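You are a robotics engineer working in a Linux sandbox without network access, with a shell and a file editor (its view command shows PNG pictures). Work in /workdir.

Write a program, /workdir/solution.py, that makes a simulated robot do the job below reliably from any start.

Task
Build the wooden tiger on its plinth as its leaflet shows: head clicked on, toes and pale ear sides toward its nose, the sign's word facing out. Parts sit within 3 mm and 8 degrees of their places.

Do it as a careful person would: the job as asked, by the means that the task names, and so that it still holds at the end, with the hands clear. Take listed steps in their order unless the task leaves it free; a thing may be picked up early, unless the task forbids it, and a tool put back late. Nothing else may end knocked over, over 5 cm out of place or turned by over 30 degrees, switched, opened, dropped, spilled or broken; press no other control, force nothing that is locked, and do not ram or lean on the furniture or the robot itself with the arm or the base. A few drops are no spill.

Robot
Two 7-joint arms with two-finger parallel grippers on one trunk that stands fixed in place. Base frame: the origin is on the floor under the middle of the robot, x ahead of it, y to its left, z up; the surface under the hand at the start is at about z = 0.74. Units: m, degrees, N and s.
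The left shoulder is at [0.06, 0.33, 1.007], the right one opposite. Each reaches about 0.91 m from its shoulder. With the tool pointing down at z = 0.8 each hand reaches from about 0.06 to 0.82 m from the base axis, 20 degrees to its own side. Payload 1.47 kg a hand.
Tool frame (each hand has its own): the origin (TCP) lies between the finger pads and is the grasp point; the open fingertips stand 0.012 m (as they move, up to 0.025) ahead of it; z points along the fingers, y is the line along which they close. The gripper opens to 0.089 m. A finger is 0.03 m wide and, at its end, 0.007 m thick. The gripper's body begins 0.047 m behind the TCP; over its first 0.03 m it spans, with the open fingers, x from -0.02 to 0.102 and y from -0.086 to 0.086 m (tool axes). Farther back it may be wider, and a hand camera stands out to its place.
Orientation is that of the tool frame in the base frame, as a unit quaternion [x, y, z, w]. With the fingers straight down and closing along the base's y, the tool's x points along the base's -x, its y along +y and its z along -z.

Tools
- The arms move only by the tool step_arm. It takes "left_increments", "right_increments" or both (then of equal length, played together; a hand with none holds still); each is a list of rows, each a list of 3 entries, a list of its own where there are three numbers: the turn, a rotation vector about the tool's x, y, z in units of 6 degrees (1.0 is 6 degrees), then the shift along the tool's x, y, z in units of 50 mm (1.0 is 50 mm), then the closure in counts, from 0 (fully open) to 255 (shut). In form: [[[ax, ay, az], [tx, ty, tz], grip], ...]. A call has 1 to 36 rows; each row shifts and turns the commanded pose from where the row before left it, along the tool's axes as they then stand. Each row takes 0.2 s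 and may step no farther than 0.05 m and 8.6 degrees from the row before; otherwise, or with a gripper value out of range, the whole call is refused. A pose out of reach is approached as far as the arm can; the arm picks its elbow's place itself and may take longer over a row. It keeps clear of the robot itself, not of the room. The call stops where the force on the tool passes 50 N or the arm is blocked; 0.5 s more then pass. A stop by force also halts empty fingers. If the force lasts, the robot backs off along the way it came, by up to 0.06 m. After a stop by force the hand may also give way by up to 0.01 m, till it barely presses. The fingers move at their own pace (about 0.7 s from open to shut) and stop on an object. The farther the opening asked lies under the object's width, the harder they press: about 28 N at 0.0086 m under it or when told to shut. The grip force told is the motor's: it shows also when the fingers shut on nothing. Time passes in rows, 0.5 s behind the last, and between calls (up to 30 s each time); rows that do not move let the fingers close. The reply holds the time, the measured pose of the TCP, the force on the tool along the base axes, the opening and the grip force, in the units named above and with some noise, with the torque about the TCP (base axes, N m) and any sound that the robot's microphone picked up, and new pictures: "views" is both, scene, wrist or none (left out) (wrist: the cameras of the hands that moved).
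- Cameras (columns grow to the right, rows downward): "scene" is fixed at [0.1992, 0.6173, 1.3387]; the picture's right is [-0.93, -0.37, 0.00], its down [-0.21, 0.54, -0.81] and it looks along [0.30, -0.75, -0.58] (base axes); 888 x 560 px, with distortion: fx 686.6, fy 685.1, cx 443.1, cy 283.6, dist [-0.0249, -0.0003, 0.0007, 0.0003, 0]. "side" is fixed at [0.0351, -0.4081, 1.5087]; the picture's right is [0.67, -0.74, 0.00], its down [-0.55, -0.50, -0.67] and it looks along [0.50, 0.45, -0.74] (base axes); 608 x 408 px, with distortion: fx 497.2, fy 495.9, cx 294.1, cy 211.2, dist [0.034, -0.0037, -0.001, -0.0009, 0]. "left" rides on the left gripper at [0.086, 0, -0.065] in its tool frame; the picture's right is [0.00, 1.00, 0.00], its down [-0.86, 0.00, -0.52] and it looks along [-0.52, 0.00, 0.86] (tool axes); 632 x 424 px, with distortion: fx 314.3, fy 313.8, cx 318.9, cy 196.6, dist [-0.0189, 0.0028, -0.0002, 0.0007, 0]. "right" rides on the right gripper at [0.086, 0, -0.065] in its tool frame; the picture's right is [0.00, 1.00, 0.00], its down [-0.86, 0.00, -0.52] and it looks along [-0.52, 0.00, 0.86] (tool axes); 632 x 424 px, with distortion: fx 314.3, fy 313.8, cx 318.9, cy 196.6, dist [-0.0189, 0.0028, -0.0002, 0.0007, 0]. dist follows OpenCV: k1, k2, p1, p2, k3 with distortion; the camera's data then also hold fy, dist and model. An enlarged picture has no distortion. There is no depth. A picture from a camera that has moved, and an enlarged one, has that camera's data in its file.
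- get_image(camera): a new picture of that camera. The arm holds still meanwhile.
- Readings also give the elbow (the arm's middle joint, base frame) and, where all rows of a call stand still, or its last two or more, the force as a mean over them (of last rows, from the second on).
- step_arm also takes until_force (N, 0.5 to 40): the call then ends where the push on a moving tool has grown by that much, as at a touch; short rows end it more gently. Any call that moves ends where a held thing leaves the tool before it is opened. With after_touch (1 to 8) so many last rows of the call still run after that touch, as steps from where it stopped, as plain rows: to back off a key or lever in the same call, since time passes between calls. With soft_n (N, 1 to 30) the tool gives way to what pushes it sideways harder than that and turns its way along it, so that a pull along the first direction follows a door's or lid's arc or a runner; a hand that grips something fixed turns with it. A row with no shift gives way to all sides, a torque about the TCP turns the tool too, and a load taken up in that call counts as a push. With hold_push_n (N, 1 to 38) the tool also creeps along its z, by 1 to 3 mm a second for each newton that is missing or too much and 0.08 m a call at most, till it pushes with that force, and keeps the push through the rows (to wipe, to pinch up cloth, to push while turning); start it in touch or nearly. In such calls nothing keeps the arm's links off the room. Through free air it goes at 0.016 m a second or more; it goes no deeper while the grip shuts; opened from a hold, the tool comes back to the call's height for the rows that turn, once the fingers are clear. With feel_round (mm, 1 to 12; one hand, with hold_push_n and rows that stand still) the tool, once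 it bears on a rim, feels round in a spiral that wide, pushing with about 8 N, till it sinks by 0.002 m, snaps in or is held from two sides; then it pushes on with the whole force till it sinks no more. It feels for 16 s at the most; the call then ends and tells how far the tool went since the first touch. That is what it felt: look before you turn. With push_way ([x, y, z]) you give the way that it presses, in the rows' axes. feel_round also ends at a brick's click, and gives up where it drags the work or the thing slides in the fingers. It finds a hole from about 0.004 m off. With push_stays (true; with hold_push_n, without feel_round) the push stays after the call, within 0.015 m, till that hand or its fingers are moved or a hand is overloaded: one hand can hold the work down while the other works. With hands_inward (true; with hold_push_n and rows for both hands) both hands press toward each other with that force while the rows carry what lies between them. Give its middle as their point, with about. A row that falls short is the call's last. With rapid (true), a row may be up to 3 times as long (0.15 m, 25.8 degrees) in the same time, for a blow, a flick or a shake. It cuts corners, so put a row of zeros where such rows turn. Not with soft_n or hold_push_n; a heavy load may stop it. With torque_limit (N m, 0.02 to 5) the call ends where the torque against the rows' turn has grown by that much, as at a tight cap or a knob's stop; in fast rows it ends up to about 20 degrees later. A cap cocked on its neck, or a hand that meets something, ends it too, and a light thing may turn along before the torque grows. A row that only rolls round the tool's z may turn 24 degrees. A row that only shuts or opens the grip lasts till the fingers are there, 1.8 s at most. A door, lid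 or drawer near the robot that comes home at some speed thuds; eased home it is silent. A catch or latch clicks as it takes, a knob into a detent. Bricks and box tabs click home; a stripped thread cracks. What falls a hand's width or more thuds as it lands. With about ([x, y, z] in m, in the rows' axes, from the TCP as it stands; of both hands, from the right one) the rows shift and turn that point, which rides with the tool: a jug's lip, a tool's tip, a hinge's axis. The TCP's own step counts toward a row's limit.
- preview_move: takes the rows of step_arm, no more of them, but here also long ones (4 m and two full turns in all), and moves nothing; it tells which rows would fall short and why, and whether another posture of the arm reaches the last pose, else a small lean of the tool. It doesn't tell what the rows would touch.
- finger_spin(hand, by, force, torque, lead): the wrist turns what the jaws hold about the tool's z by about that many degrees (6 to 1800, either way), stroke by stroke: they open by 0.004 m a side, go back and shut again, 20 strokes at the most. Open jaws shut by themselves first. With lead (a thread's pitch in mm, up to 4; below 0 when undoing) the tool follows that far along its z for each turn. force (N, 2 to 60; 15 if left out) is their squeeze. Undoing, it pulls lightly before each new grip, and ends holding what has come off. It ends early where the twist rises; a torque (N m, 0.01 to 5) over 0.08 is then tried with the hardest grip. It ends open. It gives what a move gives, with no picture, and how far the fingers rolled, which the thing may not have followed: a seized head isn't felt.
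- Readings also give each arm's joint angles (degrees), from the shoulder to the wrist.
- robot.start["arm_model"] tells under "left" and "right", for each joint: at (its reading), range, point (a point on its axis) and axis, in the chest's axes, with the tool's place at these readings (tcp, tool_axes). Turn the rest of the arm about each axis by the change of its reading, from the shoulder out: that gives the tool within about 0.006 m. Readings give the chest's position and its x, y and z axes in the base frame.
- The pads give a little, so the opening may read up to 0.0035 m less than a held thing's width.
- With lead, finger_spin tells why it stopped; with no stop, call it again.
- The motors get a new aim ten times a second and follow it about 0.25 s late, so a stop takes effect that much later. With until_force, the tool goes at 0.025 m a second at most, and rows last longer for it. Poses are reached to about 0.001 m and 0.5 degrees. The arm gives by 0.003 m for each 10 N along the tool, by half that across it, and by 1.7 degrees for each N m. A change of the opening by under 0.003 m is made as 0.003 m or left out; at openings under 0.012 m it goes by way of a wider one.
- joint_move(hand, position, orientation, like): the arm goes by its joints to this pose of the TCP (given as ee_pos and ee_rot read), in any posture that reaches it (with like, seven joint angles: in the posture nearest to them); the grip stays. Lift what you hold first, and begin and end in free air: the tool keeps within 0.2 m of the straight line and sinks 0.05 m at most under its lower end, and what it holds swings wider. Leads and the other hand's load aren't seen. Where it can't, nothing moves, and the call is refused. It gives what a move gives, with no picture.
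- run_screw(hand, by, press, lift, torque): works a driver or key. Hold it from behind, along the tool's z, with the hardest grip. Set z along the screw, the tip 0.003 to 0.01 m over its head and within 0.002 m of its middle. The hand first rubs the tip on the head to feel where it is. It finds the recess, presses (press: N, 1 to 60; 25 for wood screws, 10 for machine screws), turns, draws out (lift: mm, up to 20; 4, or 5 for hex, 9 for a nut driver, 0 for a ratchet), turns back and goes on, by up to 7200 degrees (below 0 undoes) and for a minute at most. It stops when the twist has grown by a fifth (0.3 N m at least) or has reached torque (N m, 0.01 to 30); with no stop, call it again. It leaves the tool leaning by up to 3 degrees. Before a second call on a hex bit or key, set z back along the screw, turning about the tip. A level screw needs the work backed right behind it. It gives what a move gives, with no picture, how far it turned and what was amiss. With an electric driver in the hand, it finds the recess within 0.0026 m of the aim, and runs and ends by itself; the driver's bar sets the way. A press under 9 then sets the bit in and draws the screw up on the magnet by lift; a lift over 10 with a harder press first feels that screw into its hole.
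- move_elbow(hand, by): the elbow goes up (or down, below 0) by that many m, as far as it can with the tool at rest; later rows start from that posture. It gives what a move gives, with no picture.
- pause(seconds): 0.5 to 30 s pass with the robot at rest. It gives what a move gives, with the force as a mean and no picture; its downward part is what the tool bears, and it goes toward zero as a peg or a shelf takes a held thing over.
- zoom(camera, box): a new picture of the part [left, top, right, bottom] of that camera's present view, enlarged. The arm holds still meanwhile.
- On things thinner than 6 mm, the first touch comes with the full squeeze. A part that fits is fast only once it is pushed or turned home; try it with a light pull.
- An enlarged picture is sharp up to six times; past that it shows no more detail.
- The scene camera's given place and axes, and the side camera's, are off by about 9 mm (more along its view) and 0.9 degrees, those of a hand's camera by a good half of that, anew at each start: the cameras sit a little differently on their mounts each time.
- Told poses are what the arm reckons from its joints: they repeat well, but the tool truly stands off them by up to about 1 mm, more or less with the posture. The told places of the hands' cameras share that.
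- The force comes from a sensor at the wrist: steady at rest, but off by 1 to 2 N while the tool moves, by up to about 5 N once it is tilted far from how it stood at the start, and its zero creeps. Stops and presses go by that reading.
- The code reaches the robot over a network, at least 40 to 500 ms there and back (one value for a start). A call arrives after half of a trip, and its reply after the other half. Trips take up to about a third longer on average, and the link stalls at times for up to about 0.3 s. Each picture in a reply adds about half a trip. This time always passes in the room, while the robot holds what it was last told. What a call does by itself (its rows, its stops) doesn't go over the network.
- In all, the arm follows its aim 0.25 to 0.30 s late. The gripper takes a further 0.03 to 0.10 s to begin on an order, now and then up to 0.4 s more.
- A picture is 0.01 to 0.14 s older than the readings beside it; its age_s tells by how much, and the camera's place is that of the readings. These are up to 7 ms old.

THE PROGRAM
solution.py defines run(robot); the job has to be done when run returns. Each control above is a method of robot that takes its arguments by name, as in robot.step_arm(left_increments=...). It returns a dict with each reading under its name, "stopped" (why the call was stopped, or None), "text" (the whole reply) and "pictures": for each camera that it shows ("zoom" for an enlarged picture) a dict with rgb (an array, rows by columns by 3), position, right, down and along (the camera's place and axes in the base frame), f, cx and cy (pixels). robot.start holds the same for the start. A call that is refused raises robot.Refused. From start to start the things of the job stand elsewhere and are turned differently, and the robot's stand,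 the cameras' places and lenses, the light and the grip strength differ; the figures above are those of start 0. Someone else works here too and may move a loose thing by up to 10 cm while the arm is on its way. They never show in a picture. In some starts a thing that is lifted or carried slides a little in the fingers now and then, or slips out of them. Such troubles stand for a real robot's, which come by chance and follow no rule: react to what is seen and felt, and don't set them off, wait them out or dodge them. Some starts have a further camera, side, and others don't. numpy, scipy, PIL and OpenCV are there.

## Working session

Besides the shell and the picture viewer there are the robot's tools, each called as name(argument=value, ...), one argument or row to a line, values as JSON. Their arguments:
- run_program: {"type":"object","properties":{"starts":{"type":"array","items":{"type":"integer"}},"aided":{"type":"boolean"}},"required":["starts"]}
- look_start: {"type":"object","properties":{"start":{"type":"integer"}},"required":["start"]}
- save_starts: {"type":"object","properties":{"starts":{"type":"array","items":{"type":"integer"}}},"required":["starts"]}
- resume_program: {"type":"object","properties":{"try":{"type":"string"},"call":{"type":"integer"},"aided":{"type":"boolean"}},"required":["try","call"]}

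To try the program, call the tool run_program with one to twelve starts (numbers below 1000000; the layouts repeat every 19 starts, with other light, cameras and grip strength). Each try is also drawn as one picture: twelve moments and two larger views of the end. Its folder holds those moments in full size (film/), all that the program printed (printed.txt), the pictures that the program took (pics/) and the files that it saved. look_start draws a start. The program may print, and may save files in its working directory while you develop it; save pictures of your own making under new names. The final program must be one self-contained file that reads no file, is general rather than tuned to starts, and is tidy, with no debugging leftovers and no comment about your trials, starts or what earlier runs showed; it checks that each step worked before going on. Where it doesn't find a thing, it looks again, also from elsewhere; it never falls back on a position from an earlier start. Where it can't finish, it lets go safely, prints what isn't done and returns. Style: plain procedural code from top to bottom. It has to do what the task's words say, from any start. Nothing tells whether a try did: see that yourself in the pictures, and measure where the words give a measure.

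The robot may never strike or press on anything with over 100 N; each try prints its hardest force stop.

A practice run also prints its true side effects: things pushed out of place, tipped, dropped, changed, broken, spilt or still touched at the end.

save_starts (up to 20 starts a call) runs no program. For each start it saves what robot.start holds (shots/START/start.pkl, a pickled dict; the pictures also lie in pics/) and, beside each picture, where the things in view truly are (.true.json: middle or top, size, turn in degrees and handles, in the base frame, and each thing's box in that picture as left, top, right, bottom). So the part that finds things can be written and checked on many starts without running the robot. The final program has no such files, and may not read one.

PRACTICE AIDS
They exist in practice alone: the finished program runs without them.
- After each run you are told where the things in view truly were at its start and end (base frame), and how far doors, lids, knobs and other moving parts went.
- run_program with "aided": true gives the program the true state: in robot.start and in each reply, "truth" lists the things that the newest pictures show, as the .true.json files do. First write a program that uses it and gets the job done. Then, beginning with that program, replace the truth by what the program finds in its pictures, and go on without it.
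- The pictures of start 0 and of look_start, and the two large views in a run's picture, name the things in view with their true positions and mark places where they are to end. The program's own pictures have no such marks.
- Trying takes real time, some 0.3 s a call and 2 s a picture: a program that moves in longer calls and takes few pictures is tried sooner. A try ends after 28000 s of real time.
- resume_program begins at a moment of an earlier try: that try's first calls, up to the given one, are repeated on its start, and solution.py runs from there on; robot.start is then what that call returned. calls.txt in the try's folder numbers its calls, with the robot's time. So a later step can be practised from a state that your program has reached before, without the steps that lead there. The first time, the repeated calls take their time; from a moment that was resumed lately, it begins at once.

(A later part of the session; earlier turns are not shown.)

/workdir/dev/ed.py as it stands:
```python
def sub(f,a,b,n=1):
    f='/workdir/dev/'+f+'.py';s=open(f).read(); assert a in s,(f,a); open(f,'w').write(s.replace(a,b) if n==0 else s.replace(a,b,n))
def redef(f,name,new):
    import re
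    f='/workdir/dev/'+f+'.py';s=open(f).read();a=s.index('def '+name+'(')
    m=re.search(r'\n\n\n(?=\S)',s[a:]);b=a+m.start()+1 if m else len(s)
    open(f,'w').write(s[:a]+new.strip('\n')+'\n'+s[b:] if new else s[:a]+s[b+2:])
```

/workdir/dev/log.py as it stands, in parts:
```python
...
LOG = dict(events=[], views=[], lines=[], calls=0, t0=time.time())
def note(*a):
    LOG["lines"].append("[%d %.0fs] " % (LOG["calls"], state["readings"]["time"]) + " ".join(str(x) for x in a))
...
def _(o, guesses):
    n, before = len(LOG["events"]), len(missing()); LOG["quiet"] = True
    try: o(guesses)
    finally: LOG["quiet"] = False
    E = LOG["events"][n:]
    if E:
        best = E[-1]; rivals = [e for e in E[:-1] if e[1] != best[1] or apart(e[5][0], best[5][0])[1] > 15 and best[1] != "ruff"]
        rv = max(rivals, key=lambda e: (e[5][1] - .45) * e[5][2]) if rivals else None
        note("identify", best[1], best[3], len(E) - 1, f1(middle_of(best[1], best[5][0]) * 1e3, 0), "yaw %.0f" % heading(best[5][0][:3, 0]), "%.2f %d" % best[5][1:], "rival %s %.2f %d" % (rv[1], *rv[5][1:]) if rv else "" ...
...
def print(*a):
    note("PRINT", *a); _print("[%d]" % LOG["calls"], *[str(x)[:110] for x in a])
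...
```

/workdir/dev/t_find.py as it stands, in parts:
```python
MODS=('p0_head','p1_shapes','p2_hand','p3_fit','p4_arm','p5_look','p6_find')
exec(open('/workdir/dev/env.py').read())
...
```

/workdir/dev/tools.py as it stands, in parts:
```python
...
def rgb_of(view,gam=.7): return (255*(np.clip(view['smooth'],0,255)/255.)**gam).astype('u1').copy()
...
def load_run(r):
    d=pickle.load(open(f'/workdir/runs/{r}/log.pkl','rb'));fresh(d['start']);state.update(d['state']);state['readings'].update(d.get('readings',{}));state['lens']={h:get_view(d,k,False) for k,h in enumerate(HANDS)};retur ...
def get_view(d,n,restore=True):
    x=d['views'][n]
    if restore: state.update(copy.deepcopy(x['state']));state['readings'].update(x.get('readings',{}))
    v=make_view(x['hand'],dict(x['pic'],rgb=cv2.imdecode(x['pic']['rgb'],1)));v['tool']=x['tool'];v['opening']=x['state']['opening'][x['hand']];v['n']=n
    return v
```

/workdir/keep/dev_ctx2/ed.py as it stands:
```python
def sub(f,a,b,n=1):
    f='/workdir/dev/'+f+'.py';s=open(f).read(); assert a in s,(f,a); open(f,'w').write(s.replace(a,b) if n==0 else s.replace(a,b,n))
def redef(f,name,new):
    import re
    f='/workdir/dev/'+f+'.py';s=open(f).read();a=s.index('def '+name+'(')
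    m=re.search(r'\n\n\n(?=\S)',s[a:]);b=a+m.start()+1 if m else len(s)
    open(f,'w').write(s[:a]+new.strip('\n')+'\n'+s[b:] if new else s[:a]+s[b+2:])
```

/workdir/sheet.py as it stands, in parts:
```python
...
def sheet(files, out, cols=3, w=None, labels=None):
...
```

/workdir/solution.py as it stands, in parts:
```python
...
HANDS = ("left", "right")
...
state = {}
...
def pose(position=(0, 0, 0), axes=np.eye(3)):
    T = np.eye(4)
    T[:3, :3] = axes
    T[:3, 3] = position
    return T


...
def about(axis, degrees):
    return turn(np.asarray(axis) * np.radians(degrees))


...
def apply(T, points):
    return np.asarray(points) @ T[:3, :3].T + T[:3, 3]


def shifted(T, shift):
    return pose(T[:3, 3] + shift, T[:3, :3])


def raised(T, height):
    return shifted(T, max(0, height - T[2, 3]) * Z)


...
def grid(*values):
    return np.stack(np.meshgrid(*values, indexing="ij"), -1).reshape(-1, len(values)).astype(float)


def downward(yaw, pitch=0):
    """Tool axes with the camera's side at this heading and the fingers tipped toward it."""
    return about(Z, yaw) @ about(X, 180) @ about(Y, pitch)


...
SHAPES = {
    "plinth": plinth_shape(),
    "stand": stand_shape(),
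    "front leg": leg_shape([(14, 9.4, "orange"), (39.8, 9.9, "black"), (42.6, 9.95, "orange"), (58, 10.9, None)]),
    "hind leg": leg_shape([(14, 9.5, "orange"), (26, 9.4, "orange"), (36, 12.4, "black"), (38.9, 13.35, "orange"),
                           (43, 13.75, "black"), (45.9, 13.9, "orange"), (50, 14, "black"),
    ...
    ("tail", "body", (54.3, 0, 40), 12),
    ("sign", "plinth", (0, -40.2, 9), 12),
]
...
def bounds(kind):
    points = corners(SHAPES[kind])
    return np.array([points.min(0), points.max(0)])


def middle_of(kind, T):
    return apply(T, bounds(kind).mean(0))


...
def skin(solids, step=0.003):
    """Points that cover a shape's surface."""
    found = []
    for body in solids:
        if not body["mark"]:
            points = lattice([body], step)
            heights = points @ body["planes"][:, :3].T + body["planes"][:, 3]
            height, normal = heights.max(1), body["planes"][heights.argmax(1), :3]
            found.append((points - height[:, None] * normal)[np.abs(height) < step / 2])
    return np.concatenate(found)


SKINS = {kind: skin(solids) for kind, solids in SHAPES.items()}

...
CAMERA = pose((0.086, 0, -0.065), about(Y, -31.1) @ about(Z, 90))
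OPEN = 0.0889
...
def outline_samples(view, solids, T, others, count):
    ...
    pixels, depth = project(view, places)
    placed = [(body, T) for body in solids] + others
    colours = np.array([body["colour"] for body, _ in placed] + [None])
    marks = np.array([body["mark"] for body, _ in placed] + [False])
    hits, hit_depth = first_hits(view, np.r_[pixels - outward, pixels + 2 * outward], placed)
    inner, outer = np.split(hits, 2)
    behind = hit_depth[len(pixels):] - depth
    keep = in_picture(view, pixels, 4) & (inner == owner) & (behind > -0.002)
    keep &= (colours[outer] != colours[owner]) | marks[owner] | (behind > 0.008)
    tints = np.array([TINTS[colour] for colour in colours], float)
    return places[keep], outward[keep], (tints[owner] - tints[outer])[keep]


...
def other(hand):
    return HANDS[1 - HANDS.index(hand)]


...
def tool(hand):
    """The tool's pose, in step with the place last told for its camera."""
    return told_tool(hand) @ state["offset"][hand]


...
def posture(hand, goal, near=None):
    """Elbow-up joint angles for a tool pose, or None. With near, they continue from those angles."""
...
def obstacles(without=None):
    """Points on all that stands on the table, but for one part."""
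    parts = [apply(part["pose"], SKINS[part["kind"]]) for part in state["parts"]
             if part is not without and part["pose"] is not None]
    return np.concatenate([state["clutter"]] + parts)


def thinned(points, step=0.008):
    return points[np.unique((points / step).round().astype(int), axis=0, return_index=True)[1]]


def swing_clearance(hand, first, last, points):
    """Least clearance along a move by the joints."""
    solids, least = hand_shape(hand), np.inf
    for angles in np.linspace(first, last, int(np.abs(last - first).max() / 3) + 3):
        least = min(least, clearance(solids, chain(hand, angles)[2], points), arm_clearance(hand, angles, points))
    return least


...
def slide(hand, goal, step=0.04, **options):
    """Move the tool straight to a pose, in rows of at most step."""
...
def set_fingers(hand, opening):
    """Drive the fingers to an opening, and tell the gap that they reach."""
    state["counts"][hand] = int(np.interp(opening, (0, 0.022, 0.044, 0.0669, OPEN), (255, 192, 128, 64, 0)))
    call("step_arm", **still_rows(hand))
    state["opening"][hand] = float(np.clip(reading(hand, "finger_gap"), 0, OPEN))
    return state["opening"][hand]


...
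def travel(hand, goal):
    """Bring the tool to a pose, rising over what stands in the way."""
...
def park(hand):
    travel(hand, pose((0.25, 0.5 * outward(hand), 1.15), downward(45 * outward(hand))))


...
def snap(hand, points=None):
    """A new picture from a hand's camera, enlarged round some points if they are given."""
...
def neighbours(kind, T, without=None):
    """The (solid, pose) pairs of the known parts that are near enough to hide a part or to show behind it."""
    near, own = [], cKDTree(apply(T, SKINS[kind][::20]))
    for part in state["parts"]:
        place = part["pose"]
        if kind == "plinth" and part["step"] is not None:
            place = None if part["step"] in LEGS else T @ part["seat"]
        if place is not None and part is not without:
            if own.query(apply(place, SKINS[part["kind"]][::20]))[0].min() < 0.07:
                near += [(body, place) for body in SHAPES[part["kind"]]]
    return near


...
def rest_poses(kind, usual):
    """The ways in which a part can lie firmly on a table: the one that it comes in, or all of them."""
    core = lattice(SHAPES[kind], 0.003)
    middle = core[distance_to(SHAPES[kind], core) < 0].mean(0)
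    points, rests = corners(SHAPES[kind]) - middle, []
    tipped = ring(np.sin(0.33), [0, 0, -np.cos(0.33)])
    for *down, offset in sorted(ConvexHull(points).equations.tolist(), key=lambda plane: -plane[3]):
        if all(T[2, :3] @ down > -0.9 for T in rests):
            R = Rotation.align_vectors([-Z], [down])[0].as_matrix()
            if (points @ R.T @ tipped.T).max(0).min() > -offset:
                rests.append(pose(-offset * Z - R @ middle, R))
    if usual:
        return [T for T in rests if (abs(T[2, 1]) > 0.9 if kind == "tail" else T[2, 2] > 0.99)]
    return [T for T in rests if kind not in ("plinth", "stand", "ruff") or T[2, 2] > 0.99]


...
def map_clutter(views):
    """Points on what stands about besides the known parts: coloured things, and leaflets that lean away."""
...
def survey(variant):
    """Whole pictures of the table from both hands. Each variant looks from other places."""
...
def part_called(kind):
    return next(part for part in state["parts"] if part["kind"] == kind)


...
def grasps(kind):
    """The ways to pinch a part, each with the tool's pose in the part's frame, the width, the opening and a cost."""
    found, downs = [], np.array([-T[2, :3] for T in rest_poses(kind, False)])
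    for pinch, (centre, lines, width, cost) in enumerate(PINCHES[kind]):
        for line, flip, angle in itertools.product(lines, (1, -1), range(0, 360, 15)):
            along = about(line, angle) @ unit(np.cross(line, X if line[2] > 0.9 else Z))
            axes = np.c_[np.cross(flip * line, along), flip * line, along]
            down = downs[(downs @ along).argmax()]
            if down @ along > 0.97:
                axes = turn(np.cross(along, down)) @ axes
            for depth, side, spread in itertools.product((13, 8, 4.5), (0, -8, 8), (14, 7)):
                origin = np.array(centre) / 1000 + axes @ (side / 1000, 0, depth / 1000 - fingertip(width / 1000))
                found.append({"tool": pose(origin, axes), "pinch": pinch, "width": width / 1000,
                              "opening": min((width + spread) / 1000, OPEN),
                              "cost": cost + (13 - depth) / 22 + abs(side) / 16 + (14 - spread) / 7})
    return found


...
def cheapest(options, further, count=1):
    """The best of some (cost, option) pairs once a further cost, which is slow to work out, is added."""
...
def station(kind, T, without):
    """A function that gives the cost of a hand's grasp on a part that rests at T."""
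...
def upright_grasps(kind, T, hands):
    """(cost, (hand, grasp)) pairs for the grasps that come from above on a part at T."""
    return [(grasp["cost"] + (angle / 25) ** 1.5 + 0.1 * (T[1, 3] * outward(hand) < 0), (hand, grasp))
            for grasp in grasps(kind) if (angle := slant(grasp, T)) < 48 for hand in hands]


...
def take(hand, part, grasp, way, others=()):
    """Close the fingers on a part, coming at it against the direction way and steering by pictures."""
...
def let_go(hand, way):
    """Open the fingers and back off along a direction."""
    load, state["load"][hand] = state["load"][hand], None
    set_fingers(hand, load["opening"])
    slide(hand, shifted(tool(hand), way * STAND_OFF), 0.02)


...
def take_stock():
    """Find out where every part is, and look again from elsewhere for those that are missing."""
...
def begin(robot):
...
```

View /workdir/pics/a.png

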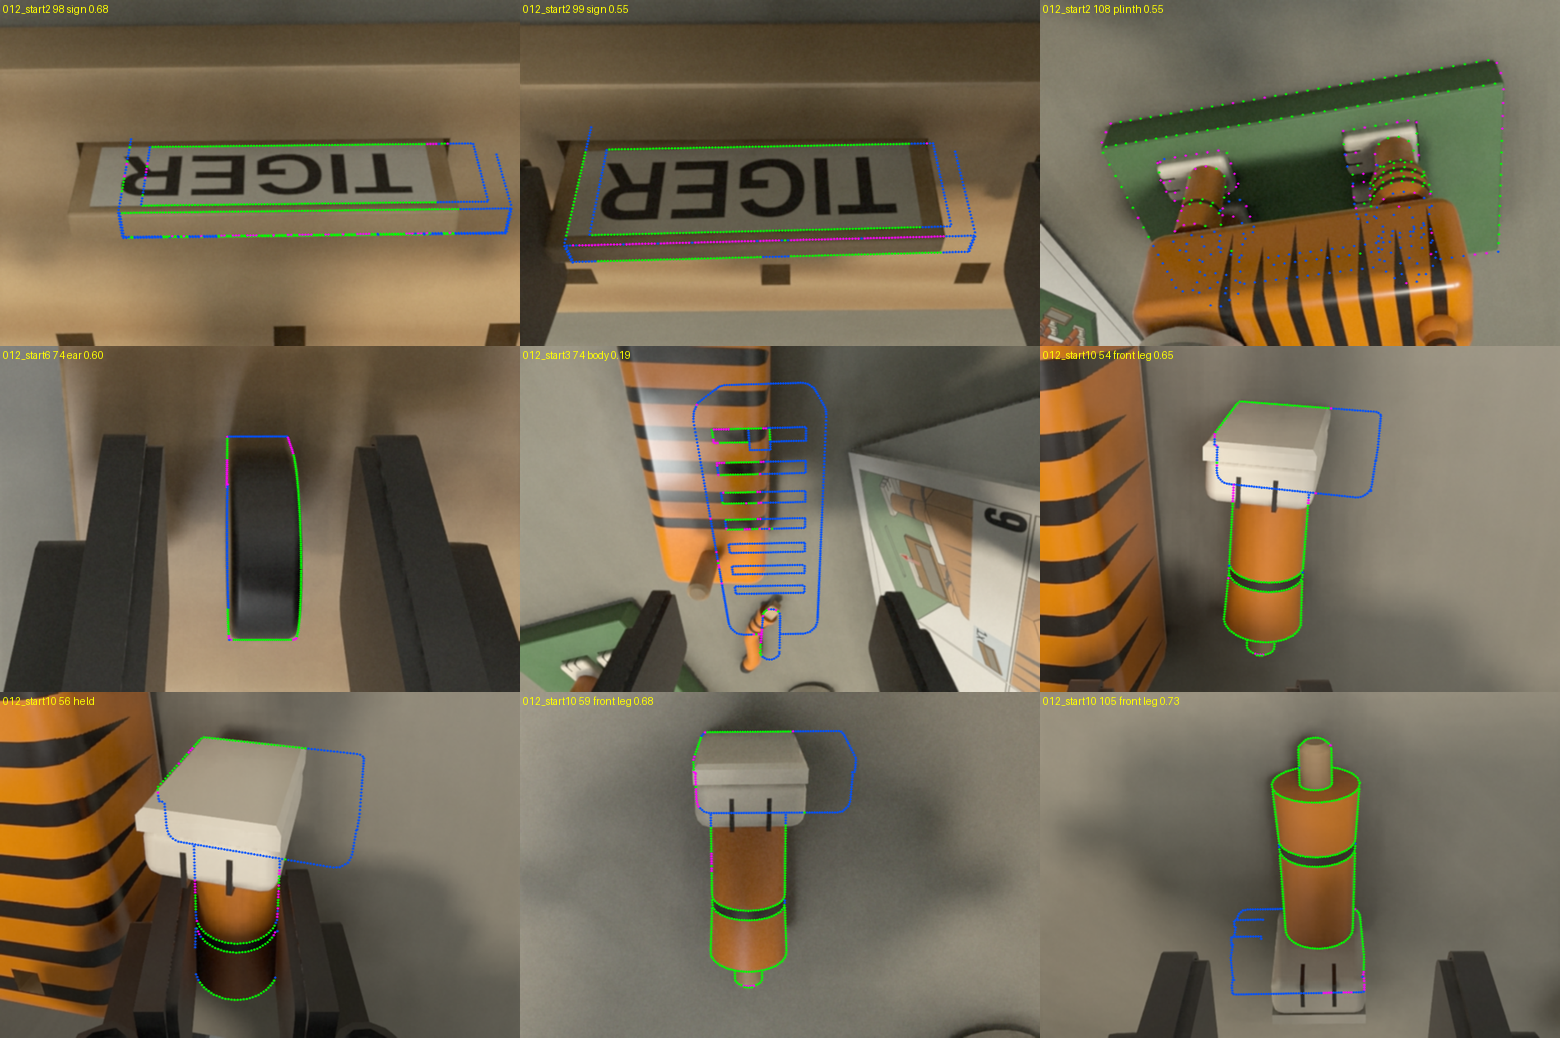

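```bash
cd /workdir/dev && export OMP_NUM_THREADS=1 OPENBLAS_NUM_THREADS=1 && grep -B12 "passed False" ../runs/012_start10/log.txt | cut -c1-150 | tail -14; cat > e1.py <<'E'
from ed import *
sub('p1_shapes','(0, -40.2, 9), 12)','(0, -40.2, 14), 7)')
sub('p1_shapes','''    """Points that cover a shape's surface."""''','''    """Points that cover a shape's surface, in random order."""''')
sub('p1_shapes','''    return np.concatenate(found)


SKINS''','''    return np.random.default_rng(0).permutation(np.concatenate(found))


SKINS''')
sub('p5_look','[0].min() < 0.07:','[0].min() < (0.2 if kind == "plinth" else 0.08):')
sub('p3_fit','| marks[owner] | (behind > 0.008)','| marks[owner] | (outer >= len(solids)) | (behind > 0.008)')
sub('p6_find','np.sin(0.33), [0, 0, -np.cos(0.33)]','np.sin(0.15), [0, 0, -np.cos(0.15)]')
sub('p7_plan','''            for depth, side, spread in itertools.product((13, 8, 4.5), (0, -8, 8), (14, 7)):''','''            for depth, side, spread in itertools.product(depths, (0, -8, 8), (14, 7)):''')
sub('p7_plan','''    for pinch, (centre''','''    depths = (13, 8, 4.5, 1.6) if kind in ("ear", "sign") else (13, 8, 4.5)
    for pinch, (centre''')
sub('p7_plan','cost + (13 - depth) / 22 +','cost + (13 - depth) / 22 + (depth < 2) +')
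sub('log','''        best = E[-1]; rivals = [e for e in E[:-1]''','''        best = max(E[-2:], key=lambda e: (e[5][1] - .45) * e[5][2]); rivals = [e for e in E''')
E
python e1.py; cat > t1.py <<'E'
exec(open('/workdir/dev/env.py').read())
for k in SHAPES: print(k,[(np.round(-T[2,:3],2).tolist(),round(apply(T,bounds(k).mean(0))[2]*1e3)) for T in rest_poses(k,False)],len(rest_poses(k,True)))
E
python t1.py
cat > drop.py <<'E'


def run(robot):
    begin(robot); take_stock()
    rng = np.random.default_rng(int(robot.start["left_ee_pos"][0] * 1e4) + int(part_called("plinth")["pose"][0, 3] * 1e3))
    stand, plinth = part_called("stand")["pose"], part_called("plinth")["pose"]
    P = lambda k: [p for p in state["parts"] if p["kind"] == k]
    jobs = [(P("sign")[0], None), (P("ear")[0], None), (P("ear")[1], apply(plinth, (rng.uniform(-.08, .08), rng.uniform(-.05, .05), 0))),
            (P("front leg")[0], apply(plinth, (-.07, rng.uniform(-.05, .05), 0))), (P("hind leg")[0], apply(plinth, (.08, rng.uniform(-.06, .06), 0))),
            (P("ruff")[0], apply(stand, (.075, rng.uniform(-.04, .04), 0))), (P("head")[0], None)]
    for part, to in jobs:
        try:
            rest = station(part["kind"], part["pose"], part)
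            _, (hand, grasp) = cheapest(upright_grasps(part["kind"], part["pose"], HANDS), lambda o: rest(*o))[0]
            park(other(hand)); take(hand, part, grasp, Z)
            slide(hand, shifted(tool(hand), rng.uniform(.06, .11) * Z))
            G = shifted(tool(hand), np.r_[rng.uniform(-.012, .012, 2), 0] if to is None else (to - tool(hand)[:3, 3]) * (1, 1, 0))
            G[:3, :3] = G[:3, :3] @ about(X, rng.uniform(-14, 14)) @ about(Y, rng.uniform(-14, 14))
            travel(hand, G); let_go(hand, Z)
        except (Mishap, IndexError) as e:
            note("drop failed", part["kind"], e); state["load"][hand] = None; set_fingers(hand, OPEN); slide(hand, raised(tool(hand), 1.0)); part["pose"] = None
    n = len(LOG["views"]); views = survey(0); map_clutter(views); note("SURVEY", list(range(n, len(LOG["views"]))))
    T = {(t["name"], tuple(np.round(t["centre"], 2))): t for v in LOG["views"][n:] for t in v["truth"]}
    names = {'front leg':'front leg','hind leg':'hind leg','neck ruff':'ruff','tiger head':'head','tiger ear':'ear','name sign':'sign'}
    for t in T.values():
        k = names.get(t["name"]); c = np.array(t["centre"])
        if k and not any(p["pose"] is not None and np.linalg.norm(middle_of(p["kind"], p["pose"]) - c) < .008 for p in state["parts"]):
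            hand = "left" if c[1] > 0 else "right"; got = []
            for yaw in (0, 100, -100, 50, -50, 150):
                axes = downward(yaw); G = pose(c - apply(pose(axes=axes) @ CAMERA, about(X, 6) @ Z * .29), axes)
                if len(got) < 2 and posture(hand, G) is not None and swing_clearance(hand, posture(hand, G), posture(hand, G), thinned(obstacles())) > .025:
                    try:
                        park(other(hand)); travel(hand, G); r = np.linalg.norm(np.diff(bounds(k), axis=0)) / 2 + .012
                        got.append(snap(hand, c + grid(*[(-r, r)] * 2, [0]))["n"])
                    except Mishap as e: note(e)
            note("CLOSE", k, c.tolist(), got)
E
python - <<'E'
s=open('/workdir/dev/log.py').read()
E
cd /workdir; cat dev/p[0-9]_*.py dev/drop.py dev/log.py > solution.py
```

```text
--
[394 671s]   refit front leg [145] (4.9 -0.6 -0.8)(-1.1 -0.8 0.2) 0.34 597
[394 671s]   refit front leg [145] (-3.9 -0.1 -0.2)(-0.8 -1.7 1.6) 0.28 602
[397 676s]   refit front leg [145, 146] (-0.1 0.4 0.4)(0.4 -1.1 -0.1) 0.77 650
[397 676s]   refit front leg [145, 146] (-3.1 0.4 0.5)(0.4 -0.9 -0.1) 0.77 649
[397 676s]   refit front leg [145, 146] (-1.6 -2.2 0.4)(0.4 -1.2 -0.1) 0.77 650
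[397 676s]   refit front leg [145, 146] (1.4 -2.2 0.4)(0.4 -1.5 -0.1) 0.77 647
[397 676s]   refit front leg [145, 146] (2.9 0.4 0.4)(0.4 -1.9 -0.1) 0.77 647
[397 676s]   refit front leg [145, 146] (1.4 2.9 0.4)(0.4 -1.3 -0.1) 0.77 650
[397 676s]   refit front leg [145, 146] (-1.6 2.9 0.4)(0.4 -1.0 -0.1) 0.77 650
[399 678s]   gap 21.6 of 21.6
[401 680s]   in hand [147] (-1.2 -0.2 1.0)(-0.2 -0.3 0.4) 0.31 366
[401 680s] PASS right
[401 680s]   passed False
plinth [([-0.0, -0.0, -1.0], 11)] 1
stand [([-0.0, -0.0, -1.0], 8)] 1
front leg [([0.0, 1.0, 0.02], 11), ([-0.0, -1.0, 0.02], 11), ([1.0, -0.0, 0.02], 17), ([0.79, 0.61, 0.11], 18), ([0.79, -0.61, 0.11], 18), ([-0.96, -0.0, 0.29], 11), ([-0.0, -0.0, -1.0], 34)] 1
hind leg [([0.0, 1.0, -0.04], 13), ([-0.0, -1.0, -0.04], 13), ([1.0, -0.0, -0.04], 18), ([0.87, 0.5, 0.05], 19), ([0.87, -0.5, 0.05], 19), ([-0.97, -0.0, 0.26], 13), ([-0.0, -0.0, -1.0], 34)] 1
body [([-0.0, -0.0, -1.0], 40), ([-0.0, -1.0, -0.0], 28), ([0.0, 1.0, -0.0], 28), ([0.25, -0.0, 0.97], 27), ([-1.0, -0.0, -0.0], 70), ([1.0, -0.0, -0.0], 70), ([-0.89, -0.0, 0.46], 65)] 1
ruff [([-0.0, -0.0, -1.0], 7)] 1
head [([-0.0, -0.0, -1.0], 23), ([-0.0, -0.0, 1.0], 23), ([1.0, -0.0, -0.0], 32), ([0.0, 1.0, -0.0], 28), ([-0.0, -1.0, -0.0], 28), ([-0.79, -0.0, 0.62], 25)] 1
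ear [([1.0, -0.0, 0.0], 4), ([-1.0, -0.0, -0.0], 4), ([0.0, 0.95, -0.3], 10), ([-0.0, -0.95, -0.3], 10), ([-0.0, -0.0, -1.0], 17)] 1
tail [([-0.2, -0.98, 0.09], 7), ([-0.2, 0.98, 0.09], 7), ([0.58, -0.79, -0.18], 8), ([0.58, 0.79, -0.18], 8), ([0.95, -0.07, -0.32], 9)] 2
sign [([0.0, 1.0, -0.0], 3), ([-0.0, -1.0, -0.0], 3), ([0.0, -0.0, 1.0], 17), ([-0.0, -0.0, -1.0], 17), ([-1.0, -0.0, -0.0], 35), ([1.0, -0.0, -0.0], 35)] 1
```

run_program(
  starts=[1,2,5,6,13],
  aided=true,
)

```text
start 1: the program ran to its end; ended at 317 s after 189 calls; force stops 0; side effects: none; picture: runs/013_start1/film.png
truly, at the start (base frame, m): tiger plinth middle [0.408, 0.161, 0.751], turned -91.0 degrees; front leg middle [0.544, 0.433, 0.774], turned -105.0 degrees; front leg middle [0.303, 0.246, 0.774], turned -134.0 degrees; hind leg middle [0.524, 0.156, 0.774], turned -159.0 degrees; hind leg middle [0.309, 0.347, 0.774], turned -139.0 degrees; tiger body middle [0.443, 0.358, 0.779], turned -126.0 degrees; neck ruff middle [0.545, 0.051, 0.747], turned 14.0 degrees; tiger ear middle [0.452, -0.02, 0.763], turned -87.0 degrees; tiger ear middle [0.455, -0.07, 0.763], turned -87.0 degrees; tiger tail middle [0.334, -0.117, 0.747], turned 174.0 degrees; name sign middle [0.403, -0.078, 0.761], turned -87.0 degrees; tiger head middle [0.255, 0.01, 0.763], turned 16.0 degrees; long rose stem middle [0.505, -0.239, 0.832], turned -90.0 degrees; short rose stem middle [0.445, -0.24, 0.812], turned -90.0 degrees; leaf sprig middle [0.385, -0.24, 0.795], turned -90.0 degrees; leaf sprig middle [0.325, -0.24, 0.795], turned -90.0 degrees
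truly, at the end (base frame, m): tiger plinth middle [0.408, 0.161, 0.751], turned -91.0 degrees; front leg middle [0.377, 0.16, 0.773], turned 51.0 degrees; front leg middle [0.303, 0.246, 0.774], turned -134.0 degrees; hind leg middle [0.524, 0.156, 0.774], turned -159.0 degrees; hind leg middle [0.32, 0.076, 0.758], turned -68.0 degrees; tiger body middle [0.443, 0.358, 0.779], turned -126.0 degrees; neck ruff middle [0.464, -0.165, 0.759], turned 23.0 degrees; tiger ear middle [0.515, -0.039, 0.744], turned -163.0 degrees; tiger ear middle [0.457, 0.139, 0.779], turned -89.0 degrees; tiger tail middle [0.334, -0.117, 0.747], turned 174.0 degrees; name sign middle [0.362, -0.06, 0.743], turned -88.0 degrees; tiger head middle [0.253, -0.017, 0.763], turned 16.0 degrees; parts stand middle [0.43, -0.076, 0.748], turned -87.0 degrees; leaf sprig middle [0.325, -0.24, 0.795], turned -90.0 degrees; leaf sprig middle [0.385, -0.24, 0.795], turned -90.0 degrees; short rose stem middle [0.445, -0.24, 0.812], turned -90.0 degrees
built 0 calls 189 cpu 34

start 2: the program ran to its end; ended at 325 s after 196 calls; force stops 0; side effects: none; picture: runs/013_start2/film.png
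truly, at the start (base frame, m): tiger plinth middle [0.555, 0.077, 0.751], turned 173.0 degrees; front leg middle [0.359, 0.111, 0.774], turned -32.0 degrees; front leg middle [0.372, 0.227, 0.774], turned 92.0 degrees; hind leg middle [0.499, 0.245, 0.774], turned 177.0 degrees; hind leg middle [0.491, 0.321, 0.774], turned 53.0 degrees; tiger body middle [0.602, 0.288, 0.779], turned -117.0 degrees; neck ruff middle [0.699, -0.224, 0.747], turned -154.0 degrees; tiger ear middle [0.59, -0.1, 0.763], turned -90.0 degrees; tiger ear middle [0.59, -0.15, 0.763], turned -90.0 degrees; tiger tail middle [0.644, -0.054, 0.748], turned 129.0 degrees; name sign middle [0.537, -0.155, 0.761], turned -90.0 degrees; tiger head middle [0.445, -0.066, 0.763], turned 58.0 degrees; leaf sprig middle [0.425, -0.34, 0.795], turned -90.0 degrees; leaf sprig middle [0.485, -0.34, 0.795], turned -90.0 degrees; short rose stem middle [0.545, -0.34, 0.812], turned -90.0 degrees; parts stand middle [0.565, -0.155, 0.748], turned -90.0 degrees
truly, at the end (base frame, m): tiger plinth middle [0.555, 0.077, 0.751], turned 173.0 degrees; front leg middle [0.693, 0.07, 0.751], turned -113.0 degrees; front leg middle [0.372, 0.227, 0.774], turned 92.0 degrees; hind leg middle [0.499, 0.245, 0.774], turned 177.0 degrees; hind leg middle [0.533, 0.195, 0.753], turned -121.0 degrees; tiger body middle [0.603, 0.288, 0.779], turned -116.0 degrees; neck ruff middle [0.508, -0.262, 0.747], turned -40.0 degrees; tiger ear middle [0.588, -0.009, 0.744], turned -165.0 degrees; tiger ear middle [0.579, 0.064, 0.772], turned -123.0 degrees; tiger tail middle [0.644, -0.054, 0.748], turned 129.0 degrees; name sign middle [0.544, -0.12, 0.76], turned -73.0 degrees; tiger head middle [0.483, -0.064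, 0.763], turned 54.0 degrees; parts stand middle [0.565, -0.155, 0.748], turned -90.0 degrees; leaf sprig middle [0.485, -0.34, 0.795], turned -90.0 degrees; short rose stem middle [0.545, -0.34, 0.812], turned -90.0 degrees; leaf sprig middle [0.425, -0.34, 0.795], turned -90.0 degrees
truly, parts that move: light switch rocker turns from -7 (shut) to 7 (open) degrees: 7 at the start, 7 to 7 on the way, 7 at the end
built 0 calls 196 cpu 28

start 5: the program ran to its end; ended at 352 s after 197 calls; force stops 0; side effects: none; picture: runs/013_start5/film.png
truly, at the start (base frame, m): tiger plinth middle [0.422, 0.147, 0.751], turned -89.0 degrees; front leg middle [0.267, -0.003, 0.774], turned 178.0 degrees; front leg middle [0.293, 0.398, 0.774], turned -124.0 degrees; hind leg middle [0.389, 0.353, 0.774], turned -69.0 degrees; hind leg middle [0.293, 0.265, 0.774], turned -165.0 degrees; tiger body middle [0.494, 0.35, 0.779], turned 107.0 degrees; neck ruff middle [0.543, 0.158, 0.747], turned -2.0 degrees; tiger ear middle [0.477, -0.089, 0.763], turned -120.0 degrees; tiger ear middle [0.452, -0.133, 0.763], turned -120.0 degrees; tiger tail middle [0.546, 0.027, 0.747], turned 6.0 degrees; name sign middle [0.404, -0.111, 0.761], turned -120.0 degrees; tiger head middle [0.286, 0.165, 0.763], turned -99.0 degrees; parts stand middle [0.428, -0.125, 0.748], turned -120.0 degrees; long rose stem middle [0.505, -0.288, 0.832], turned -90.0 degrees; short rose stem middle [0.445, -0.29, 0.812], turned -90.0 degrees; leaf sprig middle [0.385, -0.29, 0.795], turned -90.0 degrees
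truly, at the end (base frame, m): tiger plinth middle [0.422, 0.147, 0.751], turned -89.0 degrees; front leg middle [0.448, 0.297, 0.751], turned -176.0 degrees; front leg middle [0.293, 0.398, 0.774], turned -124.0 degrees; hind leg middle [0.409, 0.323, 0.758], turned -119.0 degrees; hind leg middle [0.294, 0.327, 0.753], turned 179.0 degrees; tiger body middle [0.494, 0.35, 0.779], turned 107.0 degrees; neck ruff middle [0.426, -0.201, 0.764], turned 10.0 degrees; tiger ear middle [0.476, -0.108, 0.761], turned -69.0 degrees; tiger ear middle [0.543, 0.043, 0.754], turned -172.0 degrees; tiger tail middle [0.546, 0.027, 0.748], turned 5.0 degrees; name sign middle [0.427, -0.119, 0.76], turned -125.0 degrees; tiger head middle [0.291, 0.259, 0.763], turned 89.0 degrees; leaf sprig middle [0.385, -0.35, 0.795], turned -90.0 degrees; moss block middle [0.285, -0.54, 0.758], turned -90.0 degrees; leaf sprig middle [0.325, -0.29, 0.795], turned -90.0 degrees; short rose stem middle [0.445, -0.35, 0.812], turned -90.0 degrees
built 0 calls 197 cpu 30

start 6: the program ran to its end; ended at 339 s after 188 calls; force stops 0; side effects: none; picture: runs/013_start6/film.png
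truly, at the start (base frame, m): tiger plinth middle [0.488, 0.037, 0.751], turned 0.0 degrees; front leg middle [0.276, 0.328, 0.774], turned 129.0 degrees; front leg middle [0.405, 0.335, 0.774], turned 162.0 degrees; hind leg middle [0.461, 0.212, 0.774], turned -39.0 degrees; hind leg middle [0.284, 0.262, 0.774], turned 14.0 degrees; tiger body middle [0.579, 0.337, 0.779], turned -170.0 degrees; neck ruff middle [0.33, 0.118, 0.747], turned -30.0 degrees; tiger ear middle [0.525, -0.123, 0.763], turned -77.0 degrees; tiger ear middle [0.536, -0.172, 0.763], turned -77.0 degrees; tiger tail middle [0.34, -0.009, 0.748], turned -151.0 degrees; name sign middle [0.486, -0.189, 0.761], turned -77.0 degrees; tiger head middle [0.346, -0.228, 0.763], turned 146.0 degrees; parts stand middle [0.513, -0.182, 0.748], turned -77.0 degrees; long rose stem middle [0.505, -0.338, 0.832], turned -90.0 degrees; short rose stem middle [0.445, -0.34, 0.812], turned -90.0 degrees; leaf sprig middle [0.385, -0.34, 0.795], turned -90.0 degrees
truly, at the end (base frame, m): tiger plinth middle [0.488, 0.037, 0.751], turned 0.0 degrees; front leg middle [0.276, 0.328, 0.774], turned 129.0 degrees; front leg middle [0.353, 0.061, 0.757], turned -37.0 degrees; hind leg middle [0.598, -0.057, 0.758], turned -99.0 degrees; hind leg middle [0.284, 0.262, 0.774], turned 14.0 degrees; tiger body middle [0.579, 0.337, 0.779], turned -170.0 degrees; neck ruff middle [0.338, 0.111, 0.747], turned -14.0 degrees; tiger ear middle [0.578, -0.062, 0.75], turned -10.0 degrees; tiger ear middle [0.553, -0.071, 0.744], turned -108.0 degrees; tiger tail middle [0.323, -0.034, 0.748], turned -152.0 degrees; name sign middle [0.507, -0.169, 0.76], turned -78.0 degrees; tiger head middle [0.32, -0.247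, 0.763], turned 156.0 degrees; leaf sprig middle [0.325, -0.34, 0.795], turned -90.0 degrees; leaf sprig middle [0.385, -0.34, 0.795], turned -90.0 degrees; short rose stem middle [0.445, -0.34, 0.812], turned -90.0 degrees; leaf sprig middle [0.385, -0.4, 0.795], turned -90.0 degrees
truly, parts that move: light switch rocker turns from -7 (shut) to 7 (open) degrees: 7 at the start, 7 to 7 on the way, 7 at the end
built 0 calls 188 cpu 31

start 13: the program ran to its end; ended at 325 s after 192 calls; force stops 0; side effects: none; picture: runs/013_start13/film.png
truly, at the start (base frame, m): tiger plinth middle [0.371, 0.107, 0.751], turned -45.0 degrees; front leg middle [0.537, 0.139, 0.774], turned -16.0 degrees; front leg middle [0.402, 0.28, 0.774], turned -40.0 degrees; hind leg middle [0.617, 0.236, 0.774], turned -120.0 degrees; hind leg middle [0.327, 0.41, 0.774], turned 77.0 degrees; tiger body middle [0.526, 0.312, 0.779], turned 83.0 degrees; neck ruff middle [0.33, -0.108, 0.747], turned -68.0 degrees; tiger ear middle [0.51, -0.091, 0.763], turned -114.0 degrees; tiger ear middle [0.49, -0.137, 0.763], turned -114.0 degrees; tiger tail middle [0.668, -0.215, 0.747], turned 157.0 degrees; name sign middle [0.44, -0.12, 0.761], turned -114.0 degrees; tiger head middle [0.571, 0.047, 0.763], turned 76.0 degrees; long rose stem middle [0.555, -0.288, 0.832], turned -90.0 degrees; short rose stem middle [0.495, -0.29, 0.812], turned -90.0 degrees; leaf sprig middle [0.435, -0.29, 0.795], turned -90.0 degrees; leaf sprig middle [0.375, -0.29, 0.795], turned -90.0 degrees
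truly, at the end (base frame, m): tiger plinth middle [0.371, 0.107, 0.751], turned -45.0 degrees; front leg middle [0.324, 0.088, 0.779], turned 118.0 degrees; front leg middle [0.402, 0.28, 0.774], turned -40.0 degrees; hind leg middle [0.617, 0.236, 0.774], turned -120.0 degrees; hind leg middle [0.327, -0.034, 0.753], turned -130.0 degrees; tiger body middle [0.526, 0.312, 0.779], turned 83.0 degrees; neck ruff middle [0.386, -0.227, 0.747], turned -35.0 degrees; tiger ear middle [0.495, -0.088, 0.767], turned -126.0 degrees; tiger ear middle [0.322, 0.158, 0.765], turned 135.0 degrees; tiger tail middle [0.668, -0.215, 0.747], turned 157.0 degrees; name sign middle [0.428, -0.133, 0.76], turned -119.0 degrees; tiger head middle [0.551, -0.042, 0.763], turned -106.0 degrees; parts stand middle [0.465, -0.131, 0.748], turned -114.0 degrees; tiger leaflet middle [0.771, 0.12, 0.873], turned -91.0 degrees; long rose stem middle [0.555, -0.288, 0.832], turned -90.0 degrees; short rose stem middle [0.495, -0.29, 0.812], turned -90.0 degrees
truly, parts that move: light switch rocker turns from -7 (shut) to 7 (open) degrees: 7 at the start, 7 to 7 on the way, 7 at the end
built 0 calls 192 cpu 29
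```

```bash
cd /workdir && export OMP_NUM_THREADS=1 OPENBLAS_NUM_THREADS=1 && grep -h "drop failed\|Traceback" runs/013_start*/log.txt | cut -c1-150; cat > dev/dropdata.py <<'E'
import ast,re
def drop_cases(r):
    L=open(f'/workdir/runs/{r}/log.txt').read().split('\n')
    sv=[ast.literal_eval(l.split('SURVEY ')[1]) for l in L if 'SURVEY' in l][0]
    cs=[]
    for l in L:
        m=re.search(r'CLOSE (.*?) (\[.*?\]) (\[.*\])',l)
        if m: cs.append((m[1],np.array(ast.literal_eval(m[2])),ast.literal_eval(m[3])))
    return sv,cs
DROPS=['013_start%d'%s for s in (1,2,5,6,13)]
E
cat > dev/t1.py <<'E'
exec(open('/workdir/dev/env.py').read());exec(open('/workdir/dev/dropdata.py').read())
ims=[];lab=[]
for r in DROPS:
    d=load_run(r);sv,cs=drop_cases(r)
    for k,c,ns in cs:
        if ns and k!='head': ims.append(rgb_of(get_view(d,ns[0])));lab.append('%s %s %s'%(r[9:],k,ns))
print(len(ims));sheet(ims,'/workdir/pics/a.png',6,300,lab)
E
python dev/t1.py
```

```text
[105 189s] drop failed hind leg the left arm cannot reach where it has to go
[120 208s] drop failed ruff the left arm cannot reach where it has to go
31
```

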